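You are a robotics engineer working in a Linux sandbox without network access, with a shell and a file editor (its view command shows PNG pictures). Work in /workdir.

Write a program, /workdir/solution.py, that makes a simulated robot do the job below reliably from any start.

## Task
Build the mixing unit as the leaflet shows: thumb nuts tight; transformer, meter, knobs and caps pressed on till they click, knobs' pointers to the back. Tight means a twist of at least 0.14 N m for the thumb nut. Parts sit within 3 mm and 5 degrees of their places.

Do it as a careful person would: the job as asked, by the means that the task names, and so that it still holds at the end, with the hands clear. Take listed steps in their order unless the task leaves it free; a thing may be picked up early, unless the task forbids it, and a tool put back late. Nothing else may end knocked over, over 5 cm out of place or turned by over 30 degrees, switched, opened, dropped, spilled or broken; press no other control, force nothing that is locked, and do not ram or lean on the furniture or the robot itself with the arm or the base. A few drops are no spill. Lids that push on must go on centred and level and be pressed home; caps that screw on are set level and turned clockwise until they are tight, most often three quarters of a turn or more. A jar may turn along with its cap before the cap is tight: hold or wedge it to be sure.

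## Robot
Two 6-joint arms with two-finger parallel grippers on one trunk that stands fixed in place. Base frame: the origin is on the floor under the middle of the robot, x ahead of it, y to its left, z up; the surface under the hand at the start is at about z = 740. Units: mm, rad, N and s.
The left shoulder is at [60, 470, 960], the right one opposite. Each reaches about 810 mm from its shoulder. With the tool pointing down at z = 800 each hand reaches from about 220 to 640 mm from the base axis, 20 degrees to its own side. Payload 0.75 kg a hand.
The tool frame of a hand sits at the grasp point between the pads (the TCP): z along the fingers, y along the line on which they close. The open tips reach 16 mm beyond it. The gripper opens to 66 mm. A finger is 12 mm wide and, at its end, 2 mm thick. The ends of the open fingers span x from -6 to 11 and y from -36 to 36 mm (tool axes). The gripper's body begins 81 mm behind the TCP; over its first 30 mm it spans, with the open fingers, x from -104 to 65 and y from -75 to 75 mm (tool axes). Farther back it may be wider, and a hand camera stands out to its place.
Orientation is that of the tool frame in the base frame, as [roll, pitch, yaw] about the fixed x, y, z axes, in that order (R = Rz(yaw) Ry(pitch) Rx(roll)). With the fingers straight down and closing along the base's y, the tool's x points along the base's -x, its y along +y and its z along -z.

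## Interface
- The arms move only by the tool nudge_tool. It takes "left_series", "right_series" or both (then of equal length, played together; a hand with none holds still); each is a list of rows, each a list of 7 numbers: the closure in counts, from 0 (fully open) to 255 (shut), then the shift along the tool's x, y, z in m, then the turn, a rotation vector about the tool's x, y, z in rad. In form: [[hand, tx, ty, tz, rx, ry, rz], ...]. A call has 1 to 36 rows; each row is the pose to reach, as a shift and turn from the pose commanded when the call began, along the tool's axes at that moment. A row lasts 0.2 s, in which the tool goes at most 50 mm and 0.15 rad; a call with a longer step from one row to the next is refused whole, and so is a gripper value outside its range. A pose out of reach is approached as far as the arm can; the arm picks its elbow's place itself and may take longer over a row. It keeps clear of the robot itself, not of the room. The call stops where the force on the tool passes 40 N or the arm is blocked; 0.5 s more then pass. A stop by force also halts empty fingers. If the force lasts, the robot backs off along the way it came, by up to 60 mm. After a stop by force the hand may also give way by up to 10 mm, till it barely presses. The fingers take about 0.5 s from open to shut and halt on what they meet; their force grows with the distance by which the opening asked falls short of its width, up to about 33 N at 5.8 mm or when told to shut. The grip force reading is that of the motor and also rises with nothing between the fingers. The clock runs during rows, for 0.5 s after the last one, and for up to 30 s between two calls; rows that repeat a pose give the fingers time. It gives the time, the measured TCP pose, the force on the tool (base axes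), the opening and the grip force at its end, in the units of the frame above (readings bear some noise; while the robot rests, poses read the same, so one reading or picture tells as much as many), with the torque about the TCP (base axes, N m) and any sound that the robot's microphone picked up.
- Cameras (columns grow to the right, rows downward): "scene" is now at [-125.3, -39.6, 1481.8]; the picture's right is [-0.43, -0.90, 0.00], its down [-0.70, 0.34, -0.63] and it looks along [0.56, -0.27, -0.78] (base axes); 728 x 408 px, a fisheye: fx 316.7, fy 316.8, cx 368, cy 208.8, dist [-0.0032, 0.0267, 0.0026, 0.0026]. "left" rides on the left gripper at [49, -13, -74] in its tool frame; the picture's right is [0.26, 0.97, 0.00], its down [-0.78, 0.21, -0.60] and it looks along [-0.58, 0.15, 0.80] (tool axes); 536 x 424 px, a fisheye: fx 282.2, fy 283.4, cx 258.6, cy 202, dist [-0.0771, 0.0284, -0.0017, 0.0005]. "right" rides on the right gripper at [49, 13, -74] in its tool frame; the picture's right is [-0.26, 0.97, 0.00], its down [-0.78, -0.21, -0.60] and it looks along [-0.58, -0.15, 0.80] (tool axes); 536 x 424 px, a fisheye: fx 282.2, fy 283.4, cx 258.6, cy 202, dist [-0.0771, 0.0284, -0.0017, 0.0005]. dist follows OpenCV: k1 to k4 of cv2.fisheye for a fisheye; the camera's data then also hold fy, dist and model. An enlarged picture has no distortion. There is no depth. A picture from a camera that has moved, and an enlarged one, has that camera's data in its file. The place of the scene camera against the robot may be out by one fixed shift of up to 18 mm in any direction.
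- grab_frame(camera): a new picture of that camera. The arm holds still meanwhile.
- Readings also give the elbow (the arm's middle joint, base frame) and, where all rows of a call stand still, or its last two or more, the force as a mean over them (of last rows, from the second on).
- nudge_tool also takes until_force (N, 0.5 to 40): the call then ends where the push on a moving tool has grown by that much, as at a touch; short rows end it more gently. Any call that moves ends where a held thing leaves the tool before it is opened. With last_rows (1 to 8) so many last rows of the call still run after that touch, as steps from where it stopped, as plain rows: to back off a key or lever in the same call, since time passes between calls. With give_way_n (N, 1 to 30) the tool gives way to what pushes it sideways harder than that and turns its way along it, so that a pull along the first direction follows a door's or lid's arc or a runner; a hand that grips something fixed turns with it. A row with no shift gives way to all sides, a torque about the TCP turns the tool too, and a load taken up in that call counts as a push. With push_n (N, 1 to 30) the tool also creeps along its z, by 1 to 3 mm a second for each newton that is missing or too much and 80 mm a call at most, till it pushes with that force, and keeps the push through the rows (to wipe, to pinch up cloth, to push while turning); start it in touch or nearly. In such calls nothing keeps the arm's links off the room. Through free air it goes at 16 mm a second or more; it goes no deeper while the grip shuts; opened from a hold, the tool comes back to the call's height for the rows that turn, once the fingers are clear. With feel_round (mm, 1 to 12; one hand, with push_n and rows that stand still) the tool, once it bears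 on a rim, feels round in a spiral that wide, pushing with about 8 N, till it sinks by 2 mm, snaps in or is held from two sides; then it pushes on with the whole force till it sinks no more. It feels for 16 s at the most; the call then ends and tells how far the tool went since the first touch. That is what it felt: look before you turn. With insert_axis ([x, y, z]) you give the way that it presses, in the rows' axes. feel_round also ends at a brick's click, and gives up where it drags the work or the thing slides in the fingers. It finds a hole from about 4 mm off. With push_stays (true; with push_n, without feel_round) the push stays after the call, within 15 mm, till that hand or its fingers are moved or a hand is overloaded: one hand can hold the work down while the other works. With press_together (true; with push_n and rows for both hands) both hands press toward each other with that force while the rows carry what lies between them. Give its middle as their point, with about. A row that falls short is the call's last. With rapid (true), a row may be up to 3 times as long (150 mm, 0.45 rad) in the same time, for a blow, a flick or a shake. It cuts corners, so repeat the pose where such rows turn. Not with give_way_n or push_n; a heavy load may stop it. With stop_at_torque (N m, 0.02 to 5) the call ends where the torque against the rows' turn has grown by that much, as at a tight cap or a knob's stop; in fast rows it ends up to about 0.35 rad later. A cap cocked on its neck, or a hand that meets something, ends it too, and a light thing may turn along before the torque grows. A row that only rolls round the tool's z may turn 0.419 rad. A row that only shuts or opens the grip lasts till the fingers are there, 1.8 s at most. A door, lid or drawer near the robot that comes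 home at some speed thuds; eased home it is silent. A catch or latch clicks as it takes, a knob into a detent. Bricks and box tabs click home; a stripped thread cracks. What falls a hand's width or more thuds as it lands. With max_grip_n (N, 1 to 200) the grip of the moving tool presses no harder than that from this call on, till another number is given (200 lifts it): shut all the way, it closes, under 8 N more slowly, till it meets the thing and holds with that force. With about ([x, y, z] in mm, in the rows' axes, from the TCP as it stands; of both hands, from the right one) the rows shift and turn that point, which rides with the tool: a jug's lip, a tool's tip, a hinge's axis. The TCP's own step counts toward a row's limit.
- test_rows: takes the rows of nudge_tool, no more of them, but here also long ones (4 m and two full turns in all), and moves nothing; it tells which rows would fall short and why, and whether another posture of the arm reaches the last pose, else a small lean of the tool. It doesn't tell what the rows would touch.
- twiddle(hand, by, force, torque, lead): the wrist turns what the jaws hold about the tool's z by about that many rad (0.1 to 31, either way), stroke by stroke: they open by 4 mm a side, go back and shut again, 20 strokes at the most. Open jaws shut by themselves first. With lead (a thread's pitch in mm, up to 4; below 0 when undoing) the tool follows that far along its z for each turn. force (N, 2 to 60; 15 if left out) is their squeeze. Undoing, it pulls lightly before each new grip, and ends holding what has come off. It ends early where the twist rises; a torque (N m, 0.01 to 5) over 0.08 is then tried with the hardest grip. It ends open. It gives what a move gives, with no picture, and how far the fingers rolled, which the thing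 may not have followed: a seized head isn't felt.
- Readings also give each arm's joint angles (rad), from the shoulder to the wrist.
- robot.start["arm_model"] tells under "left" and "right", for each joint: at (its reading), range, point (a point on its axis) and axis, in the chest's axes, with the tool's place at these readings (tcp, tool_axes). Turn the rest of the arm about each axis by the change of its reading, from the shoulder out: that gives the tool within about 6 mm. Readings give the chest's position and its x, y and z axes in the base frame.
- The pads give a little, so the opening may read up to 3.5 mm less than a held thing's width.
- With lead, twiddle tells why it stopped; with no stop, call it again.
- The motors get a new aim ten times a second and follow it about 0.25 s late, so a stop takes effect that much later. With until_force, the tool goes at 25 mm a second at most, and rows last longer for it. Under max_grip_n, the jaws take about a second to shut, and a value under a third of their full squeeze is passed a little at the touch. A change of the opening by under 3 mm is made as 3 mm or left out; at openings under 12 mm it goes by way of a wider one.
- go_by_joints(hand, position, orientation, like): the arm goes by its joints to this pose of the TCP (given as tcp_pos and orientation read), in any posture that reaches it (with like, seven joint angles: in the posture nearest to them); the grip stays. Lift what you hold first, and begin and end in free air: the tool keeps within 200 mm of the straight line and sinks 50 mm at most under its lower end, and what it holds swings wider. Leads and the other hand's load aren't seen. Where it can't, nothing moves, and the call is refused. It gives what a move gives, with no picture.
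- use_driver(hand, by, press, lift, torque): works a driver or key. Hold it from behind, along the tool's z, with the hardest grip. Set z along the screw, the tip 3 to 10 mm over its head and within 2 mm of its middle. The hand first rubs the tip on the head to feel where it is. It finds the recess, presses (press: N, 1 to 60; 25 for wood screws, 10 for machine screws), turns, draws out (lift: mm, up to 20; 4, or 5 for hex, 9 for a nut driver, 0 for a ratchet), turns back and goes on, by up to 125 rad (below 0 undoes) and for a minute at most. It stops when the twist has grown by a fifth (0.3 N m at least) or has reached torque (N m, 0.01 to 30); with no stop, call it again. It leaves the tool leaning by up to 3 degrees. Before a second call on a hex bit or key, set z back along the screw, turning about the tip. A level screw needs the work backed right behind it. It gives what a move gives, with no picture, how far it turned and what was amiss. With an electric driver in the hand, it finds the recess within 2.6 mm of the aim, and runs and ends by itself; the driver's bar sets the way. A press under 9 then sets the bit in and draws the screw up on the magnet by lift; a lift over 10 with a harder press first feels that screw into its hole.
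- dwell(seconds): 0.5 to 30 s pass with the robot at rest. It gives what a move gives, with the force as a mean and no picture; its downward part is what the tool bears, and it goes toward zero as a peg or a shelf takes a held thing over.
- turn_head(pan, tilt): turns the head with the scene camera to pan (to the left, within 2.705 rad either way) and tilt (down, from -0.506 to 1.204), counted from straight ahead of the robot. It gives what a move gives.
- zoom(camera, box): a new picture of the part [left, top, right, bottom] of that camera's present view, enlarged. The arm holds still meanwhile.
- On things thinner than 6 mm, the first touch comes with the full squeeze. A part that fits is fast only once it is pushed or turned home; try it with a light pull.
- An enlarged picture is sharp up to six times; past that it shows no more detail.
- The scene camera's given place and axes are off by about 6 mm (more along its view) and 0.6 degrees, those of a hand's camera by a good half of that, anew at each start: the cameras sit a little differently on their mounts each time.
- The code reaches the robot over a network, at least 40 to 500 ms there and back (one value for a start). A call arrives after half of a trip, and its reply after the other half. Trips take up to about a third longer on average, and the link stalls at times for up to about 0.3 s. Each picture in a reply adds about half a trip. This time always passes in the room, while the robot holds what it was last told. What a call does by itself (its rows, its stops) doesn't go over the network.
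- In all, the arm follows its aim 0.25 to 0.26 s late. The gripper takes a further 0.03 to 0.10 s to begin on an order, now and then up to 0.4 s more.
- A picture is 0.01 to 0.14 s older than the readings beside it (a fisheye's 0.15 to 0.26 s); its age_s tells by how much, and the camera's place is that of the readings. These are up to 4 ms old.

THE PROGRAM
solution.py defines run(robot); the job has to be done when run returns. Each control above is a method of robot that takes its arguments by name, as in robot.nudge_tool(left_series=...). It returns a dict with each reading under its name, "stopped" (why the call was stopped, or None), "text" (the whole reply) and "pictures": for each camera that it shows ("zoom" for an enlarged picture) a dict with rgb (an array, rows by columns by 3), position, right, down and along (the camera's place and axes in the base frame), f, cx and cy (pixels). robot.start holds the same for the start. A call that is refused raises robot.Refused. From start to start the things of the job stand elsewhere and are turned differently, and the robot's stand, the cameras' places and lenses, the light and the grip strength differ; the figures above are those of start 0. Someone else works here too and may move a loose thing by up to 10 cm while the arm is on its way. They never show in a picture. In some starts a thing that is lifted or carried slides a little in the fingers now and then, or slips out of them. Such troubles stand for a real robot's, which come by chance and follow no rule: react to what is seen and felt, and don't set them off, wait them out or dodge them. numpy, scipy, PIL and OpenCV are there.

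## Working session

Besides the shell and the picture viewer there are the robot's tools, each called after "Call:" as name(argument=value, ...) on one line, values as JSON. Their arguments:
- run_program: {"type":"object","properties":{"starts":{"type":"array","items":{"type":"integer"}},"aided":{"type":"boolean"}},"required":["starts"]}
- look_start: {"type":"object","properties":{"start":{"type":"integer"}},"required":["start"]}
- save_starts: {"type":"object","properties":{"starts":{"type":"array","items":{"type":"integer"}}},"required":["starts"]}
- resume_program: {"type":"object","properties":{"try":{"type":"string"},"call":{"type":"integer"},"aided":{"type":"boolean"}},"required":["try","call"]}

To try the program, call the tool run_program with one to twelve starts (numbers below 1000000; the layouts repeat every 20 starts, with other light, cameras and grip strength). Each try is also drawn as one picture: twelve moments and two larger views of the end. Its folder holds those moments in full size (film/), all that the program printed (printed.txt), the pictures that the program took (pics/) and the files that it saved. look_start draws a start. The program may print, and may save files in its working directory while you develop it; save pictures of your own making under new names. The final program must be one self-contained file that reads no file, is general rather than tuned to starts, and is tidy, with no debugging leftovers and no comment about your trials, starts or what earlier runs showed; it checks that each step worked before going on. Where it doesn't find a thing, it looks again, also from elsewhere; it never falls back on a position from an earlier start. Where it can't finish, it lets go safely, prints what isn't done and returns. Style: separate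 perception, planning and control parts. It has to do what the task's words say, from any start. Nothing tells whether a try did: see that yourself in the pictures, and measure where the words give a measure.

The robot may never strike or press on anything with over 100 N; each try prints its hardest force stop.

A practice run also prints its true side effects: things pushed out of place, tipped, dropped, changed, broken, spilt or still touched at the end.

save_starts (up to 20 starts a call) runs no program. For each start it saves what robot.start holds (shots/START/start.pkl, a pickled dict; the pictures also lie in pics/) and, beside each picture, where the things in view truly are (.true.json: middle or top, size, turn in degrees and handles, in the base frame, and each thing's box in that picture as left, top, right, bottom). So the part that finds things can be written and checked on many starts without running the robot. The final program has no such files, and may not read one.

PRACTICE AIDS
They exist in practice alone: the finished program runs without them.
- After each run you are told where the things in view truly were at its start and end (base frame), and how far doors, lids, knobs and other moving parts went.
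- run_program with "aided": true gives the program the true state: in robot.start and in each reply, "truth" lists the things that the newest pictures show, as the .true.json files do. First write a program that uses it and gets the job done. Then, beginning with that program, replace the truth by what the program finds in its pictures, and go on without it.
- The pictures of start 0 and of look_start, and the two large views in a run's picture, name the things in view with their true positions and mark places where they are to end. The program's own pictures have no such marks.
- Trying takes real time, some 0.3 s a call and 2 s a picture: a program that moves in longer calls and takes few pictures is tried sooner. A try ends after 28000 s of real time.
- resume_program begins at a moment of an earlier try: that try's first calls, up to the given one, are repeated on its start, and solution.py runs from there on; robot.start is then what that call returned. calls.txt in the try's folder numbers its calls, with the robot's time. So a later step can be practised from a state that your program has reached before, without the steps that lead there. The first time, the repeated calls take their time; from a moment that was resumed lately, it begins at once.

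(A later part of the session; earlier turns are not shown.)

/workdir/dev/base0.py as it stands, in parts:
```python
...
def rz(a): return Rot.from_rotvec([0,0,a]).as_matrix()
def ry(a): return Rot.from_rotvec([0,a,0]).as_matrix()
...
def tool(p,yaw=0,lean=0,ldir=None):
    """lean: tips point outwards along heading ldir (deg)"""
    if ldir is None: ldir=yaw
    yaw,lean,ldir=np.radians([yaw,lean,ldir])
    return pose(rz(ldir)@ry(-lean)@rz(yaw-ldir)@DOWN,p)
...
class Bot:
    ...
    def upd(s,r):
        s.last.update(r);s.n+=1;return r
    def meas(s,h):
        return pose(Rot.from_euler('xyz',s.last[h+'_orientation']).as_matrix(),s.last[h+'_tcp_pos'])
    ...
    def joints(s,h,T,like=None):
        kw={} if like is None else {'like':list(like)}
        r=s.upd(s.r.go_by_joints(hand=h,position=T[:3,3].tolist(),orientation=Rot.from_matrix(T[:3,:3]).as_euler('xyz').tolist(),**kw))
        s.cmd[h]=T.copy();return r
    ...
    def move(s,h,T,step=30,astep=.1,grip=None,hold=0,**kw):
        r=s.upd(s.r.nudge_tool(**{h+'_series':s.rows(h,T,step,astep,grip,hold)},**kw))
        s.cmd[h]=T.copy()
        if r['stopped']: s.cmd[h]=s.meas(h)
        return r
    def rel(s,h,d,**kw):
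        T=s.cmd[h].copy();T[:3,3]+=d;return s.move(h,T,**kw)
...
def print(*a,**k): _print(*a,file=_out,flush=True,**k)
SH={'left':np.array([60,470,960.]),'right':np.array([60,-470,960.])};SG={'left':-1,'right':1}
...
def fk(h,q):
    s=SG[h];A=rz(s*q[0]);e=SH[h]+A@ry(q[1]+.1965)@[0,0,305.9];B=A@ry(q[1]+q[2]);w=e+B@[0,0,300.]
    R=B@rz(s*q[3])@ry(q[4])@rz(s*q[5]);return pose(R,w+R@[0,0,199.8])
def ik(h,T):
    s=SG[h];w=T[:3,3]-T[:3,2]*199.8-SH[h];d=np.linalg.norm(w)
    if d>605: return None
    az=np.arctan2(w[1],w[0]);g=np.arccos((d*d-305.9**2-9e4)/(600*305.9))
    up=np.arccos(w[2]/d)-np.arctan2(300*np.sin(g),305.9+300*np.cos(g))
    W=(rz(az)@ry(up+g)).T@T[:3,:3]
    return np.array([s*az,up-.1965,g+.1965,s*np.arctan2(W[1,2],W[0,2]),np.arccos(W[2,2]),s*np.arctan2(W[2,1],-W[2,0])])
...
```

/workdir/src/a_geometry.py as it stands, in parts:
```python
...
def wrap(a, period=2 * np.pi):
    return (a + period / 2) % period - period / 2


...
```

```bash
cd /workdir; cat dev/g3.py dev/g8.py dev/g5.py; cat dev/mont.py; ls start0/pics shots/0 shots/0/pics; head -c 3000 /tmp/all.txt
```

```text
from lib import *
L=pickle.load(open('../runs/005_start1/log.pkl','rb'))
P=lambda i:Picture(L[i]['pic'],camof(L[i]['pic']))
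def panel(q):
    s=Shape(2.5);z=2.5
    s.box(0,0,0,z,180,260,'t')
    for i in(1,-1):
        for j in(1,-1): s.circle(i*q['hx'],j*q['hy'],z,q['hd'],facing=EZ)
    for k in range(4):
        y=q['y0']-k*q['dy']
        s.circle(q['gx'],y,z,q['gd'],facing=EZ);s.rectangle(q['sx'],y,z,q['sl'],q['sw'],facing=EZ)
        s.rectangle(q['ax'],y+q['oy'],z,q['al'],q['aw'],facing=EZ);s.rectangle(q['bx'],y+q['oy'],z,q['bl'],q['aw'],facing=EZ)
    s.circle(q['mx'],q['my'],z,q['gd'],facing=EZ);s.rectangle(q['wx'],q['wy'],z,q['wl'],q['ww'],facing=EZ)
    for j in(1,-1):
        for i in (1,-1): s.cylinder(i*q['lx'],j*q['ly'],z,24,q['ld'],'s')
    return s
pp=dict(hx=77,hy=117,hd=6.5,y0=80,dy=36,gx=22,gd=10.5,sx=-40,sl=52,sw=4.5,ax=51,al=14,aw=28,bx=-76,bl=8,oy=0,mx=-40,my=-74,wx=28,wy=-74,wl=26.5,ww=34.5,lx=32,ly=117,ld=8)
def board(q):
    s=Shape(2.5);z=q['z']
    s.box(0,0,0,z,150,210,'t')
    for i,j in((1,1),(1,-1),(-1,1)): s.circle(i*q['hx'],j*q['hy'],z,q['hd'],facing=EZ)
    for x,y in[(q['gx'],q['y0']-k*q['dy']) for k in range(4)]+[(q['mx'],q['my'])]:
        s.box(x,y,z,q['pz'],q['pl'],q['pw']);s.cylinder(x,y,q['pz'],q['bz'],q['bd']);s.cylinder(x,y,q['bz'],q['sz'],q['sd'],'s');s.circle(x,y,q['sz']+1,q['td'])
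    for k in range(4):
        y=q['y0']-k*q['dy'];s.box(q['fx'],y,z,q['fz'],q['fl'],q['fw']);x=q['t%d'%k]
        s.box(x,y,q['fz'],q['tz'],q['tl'],q['tw'],'ts');s.box(x,y,q['tz'],q['uz'],q['ul'],q['tw'],'ts')
        s.cylinder(q['cx'],y+q['cy'],z,q['cz'],q['cd'])
    s.circle(q['rx'],q['ry'],q['rz'],q['rd']);s.circle(q['rx'],q['ry'],q['rz'],q['ri']);s.cylinder(q['rx'],q['ry'],z,q['rz'],q['rd'],'b')
    for j in(1,-1):
        s.box(q['wx'],q['wy']+j*(q['ww']-q['wt'])/2,z,q['wz'],q['wl'],q['wt'],'')
        for i in(1,-1): s.box(q['wx']+i*(q['wl']-q['wt'])/2,q['wy']+j*(q['ww']+q['wg'])/4,z,q['wz'],q['wt'],(q['ww']-q['wg'])/2,'')
        a,b,t,g=q['wl']/2,q['ww']/2,q['wt'],q['wg']/2
        for zz in(z,q['wz']): s.loop([(q['wx']+u,q['wy']+j*v,zz) for u,v in[(a,g),(a,b),(-a,b),(-a,g),(-a+t,g),(-a+t,b-t),(a-t,b-t),(a-t,g)]])
    return s
bp=dict(z=1.6,hx=66,hy=97,hd=7.5,gx=22,y0=80,dy=36,mx=-40,my=-74,pz=17.6,pl=15,pw=16,bz=36,bd=8,sz=46,sd=6,td=4,fx=-37,fz=17.6,fl=60,fw=12,t0=-46,t1=-30,t2=-52,t3=-36,tz=38,tl=8,tw=1.6,uz=47,ul=4,cx=3,cy=-12,cz=11,cd=6,rx=59,ry=27,rz=8,rd=29,ri=23,wx=28,wy=-74,wl=31,ww=39,wt=3,wg=10,wz=8)
def case(q):
    s=Shape(2.5);a,b,t,z=q['l']/2,q['w']/2,q['t'],q['z']
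    for j in(1,-1):
        s.box(0,j*(b-t/2),0,z,2*a,t,'');s.box(j*(a-t/2),0,0,z,t,2*b,'')
        for i in(1,-1):
            s.line((i*a,j*b,0),(i*a,j*b,z));x,y=i*77,j*117
            s.cylinder(x,y,q['fz'],q['hz'],q['hd'],'ts');s.cylinder(x,y,q['hz'],q['sz'],q['sd'],'s');s.circle(x,y,q['sz']+1,q['td'])
            x,y=i*q['px'],j*q['py'];s.cylinder(x,y,q['fz'],q['pz'],q['pd'],'tb')
            if (i,j)!=(-1,-1): s.cylinder(x,y,q['pz'],q['qz'],q['qd'],'s');s.circle(x,y,q['qz']+1,q['ud'])
    s.rectangle(0,0,z,2*a,2*b);s.rectangle(0,0,z,2*a-2*t,2*b-2*t);s.rectangle(0,0,0,2*a,2*b);s.rectangle(0,0,q['fz'],2*a-2*t,2*b-2*t)
    s.loop([(-a-.3,j*q['ow']/2,k) for j,k in((1,q['o0']),(-1,q['o0']),(-1,q['o1']),(1,q['o1']))],facing=-EX)
    return s
cp=dict(l=180,w=260,t=2.5,z=40,fz=3,hz=40,hd=11,sz=51,sd=5,td=3,px=66,py=97,pz=9,pd=12,qz=14,qd=6,ud=4,ow=120,o0=12,o1=25)
if __name__=='__main__':
    Ts=np.load('Tscene.npy');ims=[]
    for build,par,T0,groups,si in[(panel,pp,flat_pose(529,-548,748),[(6,7),(8,9)],5),(board,bp,flat_pose(534,57,748),[(16,17),(18,19),(20,21),(22,23)],3),(case,cp,flat_pose(471,-249,748),[(10,11),(12,13),(14,15)],4)]:
        S=build(par);obs=[]
        for g in groups:
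            pics=[P(i) for i in g];t0=time.time();f=locate(S,T0,pics);obs.append([f.T,pics[1:]])
            E=T0@inv(f.T);c=pics[0].camera;print(g,round(f.score,2),'cam err',(E@c)[:3,3]-c[:3,3],rotvec(E)/DEG,round(time.time()-t0,2))
        p=Picture(L[si]['pic'],Ts);obs.append([locate(S,T0,[p],10).T,[p]])
        par=paramfit(build,par,[k for k in par if k not in(['z'] if build is board else [])],obs)
        S=build(par);ims+=[overlay(ob[1][0],[(S,ob[0])],1.5) for ob in(obs[0],obs[-1])]
    0 and cv2.imwrite('/tmp/r3.png',mont(ims[2:],2,850))
from lib import *
import io,contextlib
with contextlib.redirect_stdout(io.StringIO()): from g6 import L,P,O,rel
def fingers(q,opening):
    s=Shape(1.0)
    for j in(1,-1):
        def F(x,z,y=0): return np.array([x,j*(opening/2*q['gain']+q['e']+q['k']*(16-z)+q['kx']*x+y),z])
        A,B=F(q['ax'],q['az']),F(q['bx'],q['bz']);n=(0,-j,0)
        s.line(A,B,facing=n);s.line(B,F(q['kx2'],-50),facing=n)
        s.line(F(q['px'],q['pz']),F(q['p1'],-48),facing=n);s.line(F(q['px'],q['pz']),F(q['p2'],-36),facing=n)
        s.line(A,F(q['fx'],-30),facing=n,weight=.3)
        s.line(F(q['ax'],q['az'],q['t0']),F(q['fx'],-30,q['t1'])*.7+.3*F(q['ax'],q['az'],q['t0']))
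        for x,z in[(q['h1x'],q['h1z']),(q['h2x'],q['h2z']),(q['h3x'],q['h3z'])]:
            a=np.arange(10)*.628;s.loop([F(x+q['hr']*np.cos(t),z+q['hr']*np.sin(t),q['hy']) for t in a[:8]*1.25],facing=n)
    return s
q=dict(gain=1,e=0,k=.1,kx=0,ax=9,az=17.5,bx=1,bz=16.6,kx2=-18,px=2.4,pz=-.5,p1=-13.5,p2=9.5,fx=19,t0=1.5,t1=13,h1x=14.1,h1z=-60.7,h2x=-.6,h2z=-59.8,h3x=-12.4,h3z=-60,hr=1,hy=.5)
if __name__=='__main__':
    T=pose(p=[0,-.9,0]);free=[k for k in q if k not in('gain',)]
    for it,reach in enumerate([14,14,10,10,8,6,4,4,3,3,3]):
        n=len(free);H=np.diag(np.r_[[1 if k not in('k','kx','gain') else 1e3 for k in free],1e3,1,1e3,1e3,1e7,1e3]);b=np.zeros(n+6);sc=[]
        for p,o_ in list(zip(P,O))[:8]:
            S=fingers(q,o_);o=Outline(S,T,p,3000);r=reach if p.dist is None else max(3,reach//2);o.find_edges(r);e,w=o.misfit(T,max(2,r));sc.append(w.mean());w=w*o.weights
            Ss=[fingers({**q,k:q[k]+1e-4},o_) for k in free]
            J=np.c_[np.stack([((p.project(apply(T,s.rows[o.index,:3]))-o.pixels)*o.normals).sum(1)*1e4 if len(s.rows)==len(S.rows) else 0*e for s in Ss],1),o.jacobian(T,T[:3,3])*[0,1,0,1,0,1]]
            H+=J.T@(J*w[:,None]);b+=J.T@(w*e)
        d=np.linalg.solve(H,b)
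        for k,v in zip(free,d): q[k]+=v
        T=shifted(turned(T,rot(d[-3:]),T[:3,3]),d[-6:-3])
    print({k:round(float(v),3) for k,v in q.items()},np.array(sc),T[:3,3],rotvec(T)/DEG)
    for p in P: p.rgb=(255*(p.rgb/255.)**.55).astype(np.uint8)
    cv2.imwrite('/tmp/r6.png',mont([overlay(P[i],[(fingers(q,O[i]),T)],1.3) for i in(1,7)],2,700))
from lib import *
import base0
from scipy.optimize import least_squares
D=pickle.load(open('d4.pkl','rb'))
X0=inv(D[0]['M'])@D[0]['Cr']
def near(q,r):
    q=q.copy()
    if abs(wrap(q[3]-r[3]))>1.6: q[3]+=np.pi;q[4]*=-1;q[5]+=np.pi
    return r+wrap(q-r)
R=[d for d in D if d['tag'][0]=='r' and d['score']>.45]+D[:1]
print(len(R),np.array([d['score'] for d in D if d['tag'][0]=='r']))
def frames(q):
    A=rz(q[0]);s=np.array([60,-470,960.]);e=s+A@ry(q[1]+.1965)@[0,0,305.9];B=A@ry(q[1]+q[2]);w=e+B@[0,0,300.];C=B@rz(q[3]);R=C@ry(q[4])
    return np.array([s,s,e,w,w,w]),np.array([EZ,A[:,1],A[:,1],B[:,2],C[:,1],R[:,2]]),R@rz(q[5])
def grav(q):
    P,A,Rt=frames(q);w=P[3]
    ms=[(.8,(P[1]+P[2])/2,1),(.9,(P[2]+w)/2,2),(.9,w+Rt@[-15,0,90],5)]
    return np.array([sum(np.cross((c-P[j])/1000,[0,0,-9.81*m])@A[j] for m,c,k in ms if k>=j) for j in range(6)])
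for d in R: d['qq']=near(base0.ik('right',d['M']),d['q']);d['g']=grav(d['qq']);d['qc']=near(base0.ik('right',d['cmd']),d['q'])
dT=lambda v:pose(rot(v[3:]/1000),v[:3])
def res(v,mode):
    out=[]
    for d in R:
        dq=v[:6]+(v[15:21]*d['g'] if mode>0 else 0)+(v[27:33]*np.tanh(d['g']/.05) if mode>2 else 0)
        B=dT(v[21:27]) if mode>1 else np.eye(4);S=pose(p=[60,-470,960])
        C=S@B@inv(S)@base0.fk('right',d['qq']+dq/1000)@X0@dT(v[6:12])
        Ct=d['C'] if d['tag']!='r1' else turned(shifted(d['C'],[v[12],v[13],v[33]]),rz(v[14]/1000),np.array([471,-249,748]))
        out.append(np.r_[C[:3,3]-Ct[:3,3],rotvec(C@inv(Ct))*200])
    return np.r_[np.ravel(out),v*.01]
for mode in range(4):
    r=least_squares(res,np.zeros(34),args=(mode,),loss='soft_l1');e=r.fun[:-34].reshape(-1,6);v=r.x
    print(mode,'rms',np.sqrt((e**2).mean(0)),'max',abs(e).max(0),'\n off',v[:6],'X',v[6:12],'case',v[12:15],v[33],'\n comp',v[15:21],'base',v[21:27],'bl',v[27:33])
print(np.c_[[d['g'] for d in R],[(d['qq']-d['qc'])*1000 for d in R]].round(1)[:22])
import sys,cv2,numpy as np
def mont(ims,cols,w=None,labels=None):
    w=w or max(i.shape[1] for i in ims)
    ims=[cv2.resize(i,(w,int(round(i.shape[0]*w/i.shape[1]))),interpolation=cv2.INTER_AREA if w<i.shape[1] else cv2.INTER_CUBIC) for i in ims]
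    rows=[]
    for r in range(0,len(ims),cols):
        row=ims[r:r+cols];h=max(i.shape[0] for i in row)
        o=np.zeros((h,w*cols,3),np.uint8)
        for k,i in enumerate(row):
            o[:i.shape[0],k*w:(k+1)*w]=i
            if labels: cv2.putText(o,str(labels[r+k]),(k*w+3,14),0,.45,(0,255,255),1)
        rows.append(o)
    return np.vstack(rows)
if __name__=='__main__':
    out,cols,w=sys.argv[1],int(sys.argv[2]),int(sys.argv[3]);fs=sys.argv[4:]
    cv2.imwrite(out,mont([cv2.imread(f) for f in fs],cols,w,[f.split('/')[-1][:-4] for f in fs]))
shots/0:
pics
start.pkl

shots/0/pics:
000_left.json
000_left.png
000_left.true.json
000_right.json
000_right.png
000_right.true.json
000_scene.json
000_scene.png
000_scene.true.json

start0/pics:
000_left.json
000_left.png
000_right.json
000_right.png
000_scene.json
000_scene.png
--- 0 [343.8, 85.6, 995.2] [352.2, -224.2, 1081.1] [-0.45, 0.894] [-0.1, 0.1, 960.2] [1.0, 0.0004, 0.0] [-125.3  -39.6 1481.8] 16
    circuit board [534.0, -43.0, 771.0] [210.0, 150.0, 47.0] -90.0 0 [748.0, 795.0]
    copper transformer [417.0, -36.0, 760.0] [22.0, 22.0, 24.0] 88.0 0 [748.0, 772.0]
    fader cap [297.0, -589.0, 755.0] [15.0, 22.0, 15.0] -91.0 0 [748.0, 763.0]
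    fader cap [309.0, -694.0, 755.0] [15.0, 22.0, 15.0] 131.0 0 [748.0, 763.0]
    fader cap [340.0, -536.0, 755.0] [15.0, 22.0, 15.0] -75.0 0 [748.0, 763.0]
    fader cap [416.0, -797.0, 752.0] [15.0, 22.0, 15.0] -160.0 23 [740.0, 764.0]
    gain knob [307.0, -810.0, 750.0] [20.0, 20.0, 17.0] 0.0 90 [736.0, 764.0]
    gain knob [349.0, -784.0, 756.0] [20.0, 20.0, 17.0] -118.0 0 [748.0, 765.0]
    gain knob [350.0, -646.0, 756.0] [20.0, 20.0, 17.0] -29.0 0 [748.0, 765.0]
    gain knob [391.0, -692.0, 756.0] [20.0, 20.0, 17.0] 2.0 0 [748.0, 765.0]
    level meter [297.0, 103.0, 757.0] [32.0, 24.0, 34.0] -176.0 112 [740.0, 774.0]
    mixing unit panel [529.0, -648.0, 766.0] [260.0, 180.0, 38.0] -90.0 0 [748.0, 785.0]
    thumb nut [318.0, -101.0, 754.0] [22.0, 22.0, 13.0] -154.0 0 [748.0, 761.0]
    thumb nut [348.0, 78.0, 754.0] [22.0, 22.0, 13.0] 77.0 0 [748.0, 761.0]
    thumb nut [375.0, 37.0, 754.0] [22.0, 22.0, 13.0] 69.0 0 [748.0, 761.0]
    thumb nut [405.0, 90.0, 754.0] [22.0, 22.0, 13.0] -175.0 0 [748.0, 761.0]
--- 1 [302.6, 182.8, 1092.7] [323.9, -141.6, 1045.7] [0.021, 0.909] [-0.1, -0.2, 960.0] [1.0, 0.0, 0.0] [-117.3    1.9 1480.6] 16
    circuit board [534.0, 57.0, 771.0] [210.0, 150.0, 47.0] -90.0 0 [748.0, 795.0]
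    copper transformer [443.0, 221.0, 751.0] [22.0, 22.0, 24.0] 2.0 90 [736.0, 766.0]
    fader cap [346.0, -622.0, 755.0] [15.0, 22.0, 15.0] -11.0 0 [748.0, 763.0]
    fader cap [373.0, -670.0, 755.0] [15.0, 22.0, 15.0] 38.0 0 [748.0, 763.0]
    fader cap [387.0, -439.0, 755.0] [15.0, 22.0, 15.0] 117.0 0 [748.0, 763.0]
    fader cap [410.0, -487.0, 755.0] [15.0, 22.0, 15.0] -146.0 0 [748.0, 763.0]
    gain knob [273.0, -499.0, 750.0] [20.0, 20.0, 17.0] -97.0 90 [736.0, 764.0]
    gain knob [292.0, -702.0, 748.0] [20.0, 20.0, 17.0] -14.0 0 [740.0, 757.0]
    gain knob [301.0, -657.0, 756.0] [20.0, 20.0, 17.0] 135.0 0 [748.0, 765.0]
    gain knob [332.0, -469.0, 756.0] [20.0, 20.0, 17.0] -132.0 0 [748.0, 765.0]
    level meter [358.0, 116.0, 760.0] [32.0, 24.0, 34.0] 151.0 90 [748.0, 772.0]
    mixing unit panel [529.0, -548.0, 766.0] [260.0, 180.0, 38.0] -90.0 0 [748.0, 785.0]
    thumb nut [296.0, 85.0, 754.0] [22.0, 22.0, 13.0] -162.0 0 [748.0, 761.0]
    thumb nut [317.0, -38.0, 754.0] [22.0, 22.0, 13.0] 67.0 0 [748.0, 761.0]
    thumb nut [389.0, 204.0, 750.0] [22.0, 22.0, 13.0] -175.0 90 [736.0, 765.0]
    thumb nut [395.0, 23.0, 754.0] [22.0, 22.0, 13.0] 8.0 0 [748.0, 761.0]
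--- 2 [352.2, 225.1, 1069.4] [329.7, -125.0, 1024.9] [-0.25, 0.934] [0.1, 0.1, 960.0] [1.0, 0.0, 0.0] [-121.8  -21.7 1478.4] 16
    circuit board [584.0, 57.0, 771.0] [210.0
```

View /workdir/start0/pics/000_scene.png

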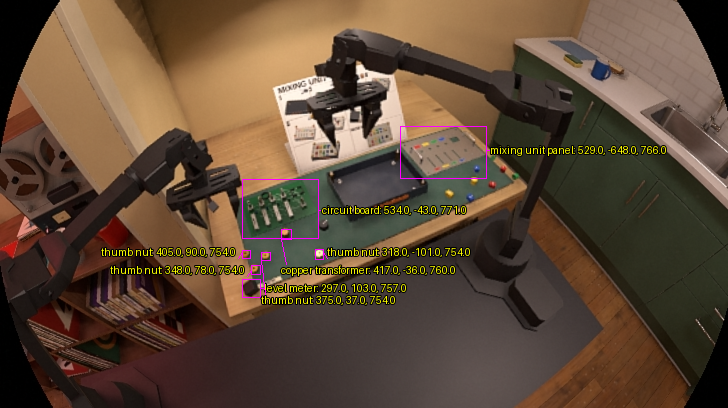

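```bash
cd /workdir; cat > dev/lay.py <<'E'
import json,glob,pickle,numpy as np
for s in range(20):
    T={}
    for c in ('scene','left','right'):
        j=json.load(open(f'/workdir/shots/{s}/pics/000_{c}.true.json'))
        if s==0 and c=='scene': print(json.dumps(j)[:900])
        for t in (j if isinstance(j,list) else j.get('things',j)):
            T[json.dumps({k:v for k,v in t.items() if k!='box'})]=t
    pickle.dump(list(T.values()),open(f'/tmp/t{s}.pkl','wb'))
E
python3 dev/lay.py; ls /tmp/*.png | head -50; ls runs/005_start1 runs/005_start1/pics | head -20
```

```text
{"time_s": 0.0, "things": [{"name": "circuit board", "centre": [534.0, -43.0, 771.0], "size": [210.0, 150.0, 47.0], "yaw": -90.0, "tilt": 0, "foot_top_z": [748.0, 795.0], "box": [242, 179, 318, 238]}, {"name": "mixing unit panel", "centre": [529.0, -648.0, 766.0], "size": [260.0, 180.0, 38.0], "yaw": -90.0, "tilt": 0, "foot_top_z": [748.0, 785.0], "handles": [[529.0, -531.0, 780.0], [529.0, -765.0, 780.0]], "box": [400, 126, 486, 178]}, {"name": "copper transformer", "centre": [417.0, -36.0, 760.0], "size": [22.0, 22.0, 24.0], "yaw": 88.0, "tilt": 0, "foot_top_z": [748.0, 772.0], "box": [281, 229, 291, 239]}, {"name": "level meter", "centre": [297.0, 103.0, 757.0], "size": [32.0, 24.0, 34.0], "yaw": -176.0, "tilt": 112, "foot_top_z": [740.0, 774.0], "box": [242, 279, 260, 297]}, {"name": "gain knob", "centre": [349.0, -784.0, 756.0], "size": [20.0, 20.0, 17.0], "yaw": -118.0, "tilt": 0, 
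/tmp/m.png
/tmp/m2.png
/tmp/r1.png
/tmp/r2.png
/tmp/r3.png
/tmp/r4.png
/tmp/r5.png
/tmp/r6.png
runs/005_start1:
calls.txt
film
film.png
log.pkl
out.txt
pics
printed.txt
solution.py

runs/005_start1/pics:
000_left.json
000_left.png
000_right.json
000_right.png
000_scene.json
000_scene.png
004_scene.json
004_scene.png
006_scene.json
```

```bash
cd /workdir; cat > dev/lay.py <<'E'
import json,glob,pickle,numpy as np
import matplotlib
E
python3 -c "import matplotlib" ; cat > dev/lay.py <<'E'
import json,glob,pickle,numpy as np
ab={'circuit board':'B','mixing unit panel':'P','copper transformer':'T','level meter':'M','gain knob':'k','master knob':'K','fader cap':'c','thumb nut':'n'}
for s in range(20):
    T={}
    for c in ('scene','left','right'):
        j=json.load(open(f'/workdir/shots/{s}/pics/000_{c}.true.json'))
        for t in j['things']:
            T[(t['name'],tuple(t['centre']))]=t
    out=[]
    for (n,c),t in sorted(T.items()):
        if n in ab: out.append(f"{ab[n]}({c[0]:.0f},{c[1]:.0f}"+(f",t{t['tilt']}" if t['tilt'] else '')+(f",y{t['yaw']:.0f}" if t['tilt'] and ab[n] in 'M' else '')+")")
    print(s,' '.join(out))
E
python3 dev/lay.py
```

```text
0 B(534,-43) T(417,-36) c(297,-589) c(309,-694) c(340,-536) c(416,-797,t23) k(307,-810,t90) k(349,-784) k(350,-646) k(391,-692) M(297,103,t112,y-176) P(529,-648) n(318,-101) n(348,78) n(375,37) n(405,90)
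1 B(534,57) T(443,221,t90) c(346,-622) c(373,-670) c(387,-439) c(410,-487) k(273,-499,t90) k(292,-702) k(301,-657) k(332,-469) M(358,116,t90,y151) P(529,-548) n(296,85) n(317,-38) n(389,204,t90) n(395,23)
2 B(584,57) T(362,188) c(321,-633,t90) c(406,-489) c(410,-662) k(344,-518) k(399,-602) k(441,-554) k(460,-674) M(452,191,t90,y114) K(429,-16) P(579,-548) n(348,114) n(360,-16) n(373,36) n(426,79)
3 B(534,107) T(350,260,t90) c(298,-498) c(305,-612) c(315,-552) c(331,-398) k(347,-506) k(358,-445) k(390,-633) k(414,-394) M(386,104,t90,y-3) P(529,-498) n(315,155) n(382,195) n(385,57) n(426,149)
4 B(534,57) T(270,151,t90) c(297,-493) c(330,-649) c(337,-517) c(408,-582) k(297,-440) k(389,-676) k(389,-488) k(404,-638) M(366,105,t90,y146) P(529,-548) n(300,-30) n(330,59) n(335,181) n(454,186)
5 B(584,107) T(385,194) c(377,-490) c(398,-438) c(401,-652) c(457,-504) k(343,-565) k(352,-625) k(446,-540) k(453,-400) M(435,218,t90,y-9) P(579,-498) n(350,75) n(351,233) n(380,29) n(391,238)
6 B(534,-43) T(296,-14) c(294,-544) c(379,-658) c(384,-727) c(404,-776) k(270,-790,t86) k(303,-677) k(340,-604) k(389,-533) M(445,99,t107,y-153) P(529,-648) n(372,-57) n(381,52) n(424,-54) n(510,103,t90)
7 B(534,7) T(416,-15) c(295,-633) c(301,-564) c(335,-512) c(403,-703) k(304,-733) k(336,-642) k(393,-503) k(402,-620) M(339,137,t90,y-114) P(529,-598) n(292,27) n(341,-411) n(400,156) n(406,92)
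8 B(534,57) T(396,183) c(284,-452,t37) c(298,-564) c(358,-550) c(380,-666) k(292,-629) k(338,-455) k(378,-604) k(411,-496) M(377,93,t90,y-95) P(529,-548) n(294,29) n(307,78) n(323,146) n(457,201,t16)
9 B(534,57) T(432,115) c(280,-528) c(335,-568) c(347,-443) c(352,-483) k(317,-672) k(389,-433) k(399,-591) k(403,-637) M(291,208,t90,y-108) P(529,-548) n(321,8) n(396,205) n(415,10) n(528,225)
10 B(534,107) T(332,65) c(296,-493) c(362,-413) c(400,-567) c(401,-403) k(324,-613) k(380,-503) k(394,-615) k(411,-463) M(403,236,t90,y177) P(529,-498) n(323,162) n(338,105) n(390,139) n(411,86)
11 B(484,107) T(371,195) c(264,-596) c(306,-643,t34) c(312,-506) c(349,-469) k(264,-511) k(265,-655,t86) k(269,-558) k(346,-572) M(372,119,t90,y-35) P(479,-498) n(293,176) n(300,259,t90) n(323,103) n(414,251,t38)
12 B(534,-43) T(376,-49) c(282,-659,t36) c(341,-594) c(345,-636) c(402,-660) k(303,-560) k(338,-703) k(350,-753) k(384,-568) M(445,100,t76,y-35) P(529,-648) n(293,7) n(300,49) n(359,104,t90) n(429,-12)
13 B(534,57) T(361,150) c(291,-544) c(313,-465) c(321,-683) c(400,-490) k(291,-589) k(366,-632) k(411,-452) k(413,-605) M(342,-31,t90,y-82) P(529,-548) n(290,9) n(303,173) n(392,205) n(408,24)
14 B(584,7) T(375,67) c(332,-512,t46) c(432,-685) c(450,-732) c(452,-627) k(340,-682) k(360,-573) k(380,-609) k(421,-523) M(457,-31,t90,y72) P(579,-598) n(328,-29,t90) n(356,22) n(388,141) n(448,71)
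15 B(534,157) T(408,110) c(301,-367) c(354,-556) c(358,-513) c(369,-383) k(307,-584) k(362,-333) k(397,-519) k(414,-388) M(341,338,t90,y75) P(529,-448) n(306,110) n(359,280) n(383,172) n(440,303,t90)
16 B(584,57) T(423,184) c(323,-554,t90) c(354,-433) c(377,-707,t90) c(396,-630) k(375,-568) k(423,-577) k(439,-433) k(454,-656) M(478,189,t90,y-9) P(579,-548) n(340,36) n(359,158) n(412,39) n(483,70)
17 B(534,-43) T(294,-41) c(325,-580) c(376,-537) c(398,-785) c(408,-737) k(293,-537) k(297,-718) k(348,-625) k(399,-600) M(342,78,t90,y105) P(529,-648) n(299,31) n(334,-80) n(377,-96) n(406,-45)
18 B(534,57) T(391,186) c(294,-601) c(341,-500) c(352,-571) c(377,-448) k(305,-674) k(306,-520) k(311,-466) k(368,-659) M(310,-19,t90,y-173) P(529,-548) n(325,204,t90) n(350,39) n(401,72) n(468,203,t90)
19 B(534,107) T(305,48) c(296,-406) c(349,-558) c(398,-569) c(417,-648,t27) k(267,-516,t90) k(296,-461) k(332,-616) k(379,-501) M(312,249,t109,y160) P(529,-498) n(332,194) n(357,88) n(416,124) n(512,240)Traceback (most recent call last):
  File "<string>", line 1, in <module>
    import matplotlib
ModuleNotFoundError: No module named 'matplotlib'
```

```bash
cd /workdir
cat > dev/e4.py <<'E'
import os
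def run(robot):
    b=Bot(robot);R=[];rng=np.random.default_rng(0)
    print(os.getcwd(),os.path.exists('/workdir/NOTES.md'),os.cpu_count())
    def rec(tag,h):
        R.append(dict(tag=tag,h=h,cmd=b.cmd[h].copy(),M=b.meas(h),q=np.array(b.last[h+'_joint angles']),F=np.array(b.last[h+'_contact_force']),T=np.array(b.last[h+'_torque']),t=b.last['t'],stop=b.last['stopped']))
    t0=time.time()
    for h,p,yaw,lean in[('right',(480,-250,860),0,0),('right',(330,-500,820),30,0),('right',(540,-130,880),20,0),('left',(350,100,860),-40,0)]:
        if h=='left': b.joints('right',tool((350,-400,1000)))
        T=tool(p,yaw,lean);b.joints(h,T);rec('go',h)
        q0=ik(h,T)
        for s in(1,-1):
            for a in(.04,.042,.046,.036,.026,.016):
                b.move(h,fk(h,q0+s*a*np.array([1,-1,1,1,1,1])*np.array([.5,1,1,.5,.5,.5])),step=45,astep=.14);rec('step',h)
                if a==.046:
                    for d in(.5,1,4,10):
                        b.upd(robot.dwell(seconds=d));rec('dwell',h)
        for k in range(8):
            b.move(h,fk(h,q0+rng.normal(0,.02,6)*[1,.7,1,1,1,1]),step=45,astep=.14,hold=k%2*3);rec('rand',h)
    h='left';b.joints(h,tool((330,10,800),-40));b.move(h,b.cmd[h],grip=255,hold=3)
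    for k in range(9):
        b.rel(h,[0,0,-8]);rec('press',h)
        if b.last['stopped']: break
    b.rel(h,[0,0,90]);rec('up',h)
    print(b.last['text']);print(time.time()-t0,b.n)
    pickle.dump(R,open('R.pkl','wb'))
E
cat dev/base0.py dev/e4.py > solution.py
```

```text
(no output)
```

Call:
run_program(starts=[1,21], aided=true)

```text
start 1: the program ran to its end; ended at 234 s after 127 calls; force stops 1, the hardest at 44 N; side effects: none; picture: runs/007_start1/film.png
truly, at the start (base frame, mm): circuit board middle [534.0, 57.0, 771.0], turned -90.0 degrees; mixing unit panel middle [529.0, -548.0, 766.0], turned -90.0 degrees; copper transformer middle [443.0, 221.0, 751.0], turned 2.0 degrees; level meter middle [358.0, 116.0, 760.0], turned 151.0 degrees; gain knob middle [292.0, -702.0, 748.0], turned -14.0 degrees; fader cap middle [373.0, -670.0, 755.0], turned 38.0 degrees; thumb nut middle [389.0, 204.0, 750.0], turned -175.0 degrees; gain knob middle [273.0, -499.0, 750.0], turned -97.0 degrees; fader cap middle [346.0, -622.0, 755.0], turned -11.0 degrees; thumb nut middle [395.0, 23.0, 754.0], turned 8.0 degrees; gain knob middle [332.0, -469.0, 756.0], turned -132.0 degrees; fader cap middle [387.0, -439.0, 755.0], turned 117.0 degrees; thumb nut middle [296.0, 85.0, 754.0], turned -162.0 degrees; gain knob middle [301.0, -657.0, 756.0], turned 135.0 degrees; fader cap middle [410.0, -487.0, 755.0], turned -146.0 degrees; thumb nut middle [317.0, -38.0, 754.0], turned 67.0 degrees
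truly, at the end (base frame, mm): circuit board middle [534.0, 57.0, 771.0], turned -90.0 degrees; mixing unit panel middle [529.0, -548.0, 766.0], turned -90.0 degrees; copper transformer middle [443.0, 221.0, 751.0], turned 2.0 degrees; level meter middle [358.0, 116.0, 760.0], turned 151.0 degrees; gain knob middle [292.0, -702.0, 748.0], turned -14.0 degrees; fader cap middle [373.0, -670.0, 755.0], turned 38.0 degrees; thumb nut middle [389.0, 204.0, 750.0], turned -175.0 degrees; gain knob middle [273.0, -499.0, 750.0], turned -97.0 degrees; fader cap middle [346.0, -622.0, 755.0], turned -11.0 degrees; thumb nut middle [395.0, 23.0, 754.0], turned 8.0 degrees; gain knob middle [332.0, -469.0, 756.0], turned -132.0 degrees; fader cap middle [387.0, -439.0, 755.0], turned 116.0 degrees; thumb nut middle [296.0, 85.0, 754.0], turned -162.0 degrees; gain knob middle [301.0, -657.0, 756.0], turned 135.0 degrees; fader cap middle [410.0, -487.0, 755.0], turned -146.0 degrees; thumb nut middle [317.0, -38.0, 754.0], turned 67.0 degrees

start 21: the program ran to its end; ended at 294 s after 127 calls; force stops 1, the hardest at 42 N; side effects: none; picture: runs/007_start21/film.png
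truly, at the start (base frame, mm): circuit board middle [534.0, 57.0, 771.0], turned -90.0 degrees; mixing unit panel middle [529.0, -548.0, 766.0], turned -90.0 degrees; copper transformer middle [443.0, 221.0, 751.0], turned 2.0 degrees; level meter middle [358.0, 116.0, 760.0], turned 151.0 degrees; gain knob middle [292.0, -702.0, 748.0], turned -14.0 degrees; fader cap middle [373.0, -670.0, 755.0], turned 38.0 degrees; thumb nut middle [389.0, 204.0, 750.0], turned -175.0 degrees; gain knob middle [273.0, -499.0, 750.0], turned -97.0 degrees; fader cap middle [346.0, -622.0, 755.0], turned -11.0 degrees; thumb nut middle [395.0, 23.0, 754.0], turned 8.0 degrees; gain knob middle [332.0, -469.0, 756.0], turned -132.0 degrees; fader cap middle [387.0, -439.0, 755.0], turned 117.0 degrees; thumb nut middle [296.0, 85.0, 754.0], turned -162.0 degrees; gain knob middle [301.0, -657.0, 756.0], turned 135.0 degrees; fader cap middle [410.0, -487.0, 755.0], turned -146.0 degrees; thumb nut middle [317.0, -38.0, 754.0], turned 67.0 degrees
truly, at the end (base frame, mm): circuit board middle [534.0, 57.0, 771.0], turned -90.0 degrees; mixing unit panel middle [529.0, -548.0, 766.0], turned -90.0 degrees; copper transformer middle [443.0, 221.0, 751.0], turned 2.0 degrees; level meter middle [358.0, 116.0, 760.0], turned 151.0 degrees; gain knob middle [292.0, -702.0, 748.0], turned -14.0 degrees; fader cap middle [373.0, -670.0, 755.0], turned 38.0 degrees; thumb nut middle [389.0, 204.0, 750.0], turned -175.0 degrees; gain knob middle [273.0, -499.0, 750.0], turned -97.0 degrees; fader cap middle [346.0, -622.0, 755.0], turned -11.0 degrees; thumb nut middle [395.0, 23.0, 754.0], turned 8.0 degrees; gain knob middle [332.0, -469.0, 756.0], turned -132.0 degrees; fader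 cap middle [387.0, -439.0, 755.0], turned 116.0 degrees; thumb nut middle [296.0, 85.0, 754.0], turned -162.0 degrees; gain knob middle [301.0, -657.0, 756.0], turned 135.0 degrees; fader cap middle [410.0, -487.0, 755.0], turned -146.0 degrees; thumb nut middle [317.0, -38.0, 754.0], turned 67.0 degrees
```

```bash
cd /workdir/dev; cat ../runs/007_start1/out.txt | cut -c1-300; cat > g9.py <<'E'
from lib import *
import base0
def near(q,r):
    q=q.copy()
    if abs(wrap(q[3]-r[3]))>1.6: q[3]+=np.pi;q[4]*=-1;q[5]+=np.pi
    return r+wrap(q-r)
def frames(h,q):
    g=base0.SG[h];A=rz(g*q[0]);s=base0.SH[h];e=s+A@ry(q[1]+.1965)@[0,0,305.9];B=A@ry(q[1]+q[2]);w=e+B@[0,0,300.];C=B@rz(g*q[3]);R=C@ry(q[4])
    return np.array([s,s,e,w,w,w]),np.array([g*EZ,A[:,1],A[:,1],g*B[:,2],C[:,1],g*R[:,2]]),R@rz(g*q[5])
def load(f):
    R=pickle.load(open(f,'rb'))
    for r in R:
        q=np.delete(r['q'],2);r['qq']=near(base0.ik(r['h'],r['M']),q);r['qc']=near(base0.ik(r['h'],r['cmd']),q);r['dq']=r['qq']-q
        P,A,_=frames(r['h'],r['qq']);r['tau']=(np.cross(A,(r['M'][:3,3]-P)/1000)@r['F']+A@r['T'])
    return R
if __name__=='__main__':
    R=load(sys.argv[1]);np.set_printoptions(precision=1,formatter={'float':lambda v:f'{v:6.1f}'})
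    for a,r in list(zip(R[:1]+R,R))[int(sys.argv[2]):int(sys.argv[3])]:
        print(f"{r['tag']:5}",'dc',(r['qc']-a['qc'])*1e3,'dq',(r['qq']-a['qq'])*1e3,'e',(r['qq']-r['qc'])*1e3,np.array2string(r['tau'],formatter={'float':lambda v:f'{v:5.2f}'}))
E
python3 g9.py ../runs/007_start1/R.pkl 0 29
```

```text
/workdir/runs/007_start1 True 2
t: 234.4
left_tcp_pos: [327.5, 15.4, 839.7]
left_orientation: [3.129, -0.032, 2.442]
left_contact_force: [1.5, -2.7, -2.4]
left_torque: [-0.01, 0.03, 0.0]
left_opening: 0.0
left_grasp_force: 0.1
left_joint angles: [1.038, 0.761, 0.0, 1.138, 0.0, 1.276, 0.339]
left_elbow: [187.0, 254.1, 1136.0]
right_tcp_pos: [348.7, -400.7, 995.3]
right_orientation: [-3.138, -0.018, -3.138]
right_contact_force: [0.5, -1.0, -1.2]
right_torque: [-0.01, 0.01, 0.0]
right_opening: 65.9
right_grasp_force: 0.1
right_joint angles: [0.236, -0.166, 0.0, 1.974, 0.0, 1.351, 0.232]
right_elbow: [69.0, -468.2, 1265.9]
left joints allow a turn about the tool's z of: [3.316, -2.618]
chest position: [-0.1, -0.2, 960.0]
chest axes: [[1.0, 0.0, 0.0], [0.0, 1.0, 0.0], [0.0, 0.0, 1.0]]
head pan, tilt: [0.021, 0.909]
stops so far: 1, the hardest at 44 N
82.91782999038696 127
go    dc [   0.0    0.0    0.0    0.0    0.0    0.0] dq [   0.0    0.0    0.0    0.0    0.0    0.0] e [  -2.8    1.3    6.3   -0.5   -5.0    4.0] [ 0.24 -0.77 -0.83  0.10 -0.26 -0.02]
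step  dc [  20.0  -40.0   40.0   20.0   20.0   20.0] dq [  20.9   -9.9   36.6   19.6   19.5   14.1] e [  -1.9   31.4    2.9   -0.9   -5.5   -1.9] [ 0.00 -0.24 -1.79 -0.09 -1.29 -0.06]
step  dc [   1.0   -2.0    2.0    1.0    1.0    1.0] dq [   0.4   -2.3    2.6    0.0   -0.3    0.4] e [  -2.5   31.1    3.5   -1.9   -6.7   -2.5] [ 0.16 -0.34 -1.78  0.06 -1.22 -0.01]
step  dc [   2.0   -4.0    4.0    2.0    2.0    2.0] dq [   2.4   -4.6    4.7    0.2   -0.2    4.3] e [  -2.0   30.4    4.2   -3.7   -8.9   -0.1] [-0.09  0.12 -1.56 -0.12 -1.25 -0.05]
dwell dc [   0.0    0.0   -0.0    0.0    0.0    0.0] dq [   0.1   -0.2    0.5    0.5    0.6   -0.1] e [  -1.9   30.2    4.7   -3.1   -8.3   -0.3] [ 0.10  0.02 -1.63  0.00 -1.22 -0.02]
dwell dc [   0.0    0.0    0.0    0.0    0.0    0.0] dq [   0.5   -1.1    0.8    0.0    0.3    0.5] e [  -1.4   29.1    5.5   -3.1   -8.0    0.2] [ 0.40  0.38 -1.21  0.12 -1.07 -0.02]
dwell dc [   0.0   -0.0    0.0    0.0    0.0    0.0] dq [   0.1   -1.5    1.2    0.0    0.3    0.1] e [  -1.3   27.5    6.7   -3.1   -7.6    0.4] [-0.14  0.31 -0.90 -0.12 -0.83 -0.05]
dwell dc [   0.0   -0.0   -0.0    0.0    0.0    0.0] dq [   0.8   -4.7    2.8   -0.1   -0.4    0.8] e [  -0.5   22.9    9.5   -3.2   -8.0    1.2] [-0.37  0.10 -0.79 -0.17 -0.65 -0.02]
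step  dc [  -5.0   10.0  -10.0   -5.0   -5.0   -5.0] dq [  -5.7    0.5   -4.7    2.0    2.0   -6.5] e [  -1.3   13.4   14.8    3.9   -1.1   -0.3] [-0.08  0.81  1.26 -0.06  0.54 -0.00]
step  dc [  -5.0   10.0  -10.0   -5.0   -5.0   -5.0] dq [  -2.7    2.3  -11.0   -5.0   -1.4    1.5] e [   1.0    5.6   13.8    3.9    2.6    6.3] [-0.09  0.26  1.57  0.04  0.97  0.06]
step  dc [  -5.0   10.0  -10.0   -5.0   -5.0   -5.0] dq [  -7.8   10.1  -11.0   -0.2   -2.5  -14.7] e [  -1.7    5.8   12.7    8.7    5.1   -3.4] [ 0.18  0.57  1.49  0.09  0.92  0.00]
step  dc [ -28.0   56.0  -56.0  -28.0  -28.0  -28.0] dq [ -24.8   55.9  -55.1  -33.3  -27.2  -19.4] e [   1.4    5.7   13.6    3.4    5.9    5.2] [ 0.22  0.37  1.65  0.10  1.15 -0.02]
step  dc [  -1.0    2.0   -2.0   -1.0   -1.0   -1.0] dq [   0.0    2.5   -3.3   -0.5   -0.1   -3.8] e [   2.5    6.2   12.3    3.9    6.8    2.5] [ 0.30  0.47  1.76  0.14  1.13 -0.01]
step  dc [  -2.0    4.0   -4.0   -2.0   -2.0   -2.0] dq [  -1.8    7.1   -7.2   -0.0    0.1   -1.8] e [   2.6    9.3    9.0    5.9    8.9    2.6] [-0.07  0.53  1.93  0.03  1.27  0.03]
dwell dc [   0.0    0.0    0.0    0.0    0.0    0.0] dq [  -0.4    1.1   -2.0    0.0    0.9   -0.4] e [   2.2   10.4    7.1    5.9    9.8    2.2] [ 0.07  0.28  1.43  0.04  1.01 -0.00]
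dwell dc [   0.0    0.0   -0.0    0.0    0.0    0.0] dq [   0.4    0.8   -1.8   -1.0   -0.8    0.8] e [   2.6   11.2    5.2    4.9    9.0    3.1] [-0.36  0.44  1.30 -0.07  0.85  0.02]
dwell dc [  -0.0    0.0    0.0    0.0    0.0    0.0] dq [  -0.7    0.1   -0.3    1.0   -2.6   -1.2] e [   1.9   11.4    5.0    5.9    6.4    1.9] [ 0.08  0.22  0.90  0.04  0.60 -0.00]
dwell dc [   0.0    0.0   -0.0    0.0    0.0    0.0] dq [  -1.2    2.7   -3.7    0.0    1.0   -1.2] e [   0.7   14.0    1.2    5.9    7.4    0.7] [-0.13  0.15  0.70 -0.02  0.48  0.01]
step  dc [   5.0  -10.0   10.0    5.0    5.0    5.0] dq [   3.1    0.2    7.8   -1.6   -1.7    4.9] e [  -1.2   24.2   -0.9   -0.6    0.7    0.6] [ 0.14 -0.54 -1.26  0.03 -0.65 -0.00]
step  dc [   5.0  -10.0   10.0    5.0    5.0    5.0] dq [   7.8   -0.1   10.7    0.0    0.6    5.8] e [   1.6   34.2   -0.2   -5.6   -3.7    1.4] [ 0.16  0.03 -1.43  0.00 -1.15 -0.01]
step  dc [   5.0  -10.0   10.0    5.0    5.0    5.0] dq [   0.4   -8.3    5.8    8.7   11.1    1.3] e [  -3.0   35.8   -4.4   -1.9    2.4   -2.4] [-0.12  0.28 -1.27 -0.06 -1.14  0.02]
rand  dc [  10.5  -17.8   28.8   10.1   -2.7   15.2] dq [  11.7  -15.1   25.5    7.2   -1.0   13.6] e [  -1.9   38.6   -7.8   -4.8    4.1   -4.0] [-0.24 -0.18 -1.87 -0.13 -1.32  0.00]
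rand  dc [  23.6   15.1  -26.9  -27.4   -1.8   -6.4] dq [  23.4   -0.4   -2.8  -16.5   -5.1   -4.2] e [  -2.0   23.1   16.3    6.1    0.8   -1.8] [-0.11  1.07  0.81  0.05  0.22  0.06]
rand  dc [ -72.6  -16.3  -10.8   10.7    1.6   -7.2] dq [ -73.6   -9.6   -9.3    2.8    1.8   -6.6] e [  -3.0   29.9   17.8   -1.8    1.0   -1.3] [ 0.06  1.49  0.67  0.01 -0.18 -0.01]
rand  dc [  54.7   17.7   22.3   42.0   -2.4   13.4] dq [  59.2    0.5    2.2   39.9    0.2    8.7] e [   1.4   12.7   -2.4   -3.9    3.6   -6.0] [ 0.18 -0.84 -1.26  0.03 -0.53 -0.04]
rand  dc [   9.8  -13.3  -12.3  -45.8    4.1   -2.6] dq [   4.6   -0.9   -5.6  -38.7    5.6    4.3] e [  -3.8   25.1    4.3    3.2    5.0    0.9] [ 0.28  0.44  0.69  0.17  0.26  0.02]
rand  dc [ -38.3   -4.2   11.7   29.3   13.4    2.7] dq [ -34.6   -1.8    3.6   25.2    6.6    1.6] e [  -0.1   27.6   -3.8   -0.8   -1.8   -0.2] [-0.15 -0.82 -1.85 -0.09 -1.04  0.00]
rand  dc [   7.1    1.1   18.9   19.1  -29.5   23.2] dq [   6.2    2.0   14.4   12.3  -19.1   24.6] e [  -1.1   28.5   -8.3   -7.6    8.5    1.2] [-0.11  0.10 -1.20 -0.10 -0.83 -0.05]
rand  dc [  40.0   12.8  -10.4  -36.1   54.3    8.9] dq [  40.6    0.2    0.8  -26.6   40.4    7.6] e [  -0.5   15.9    2.9    2.0   -5.5   -0.1] [-0.08 -0.05 -0.30  0.04 -0.26  0.02]
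```

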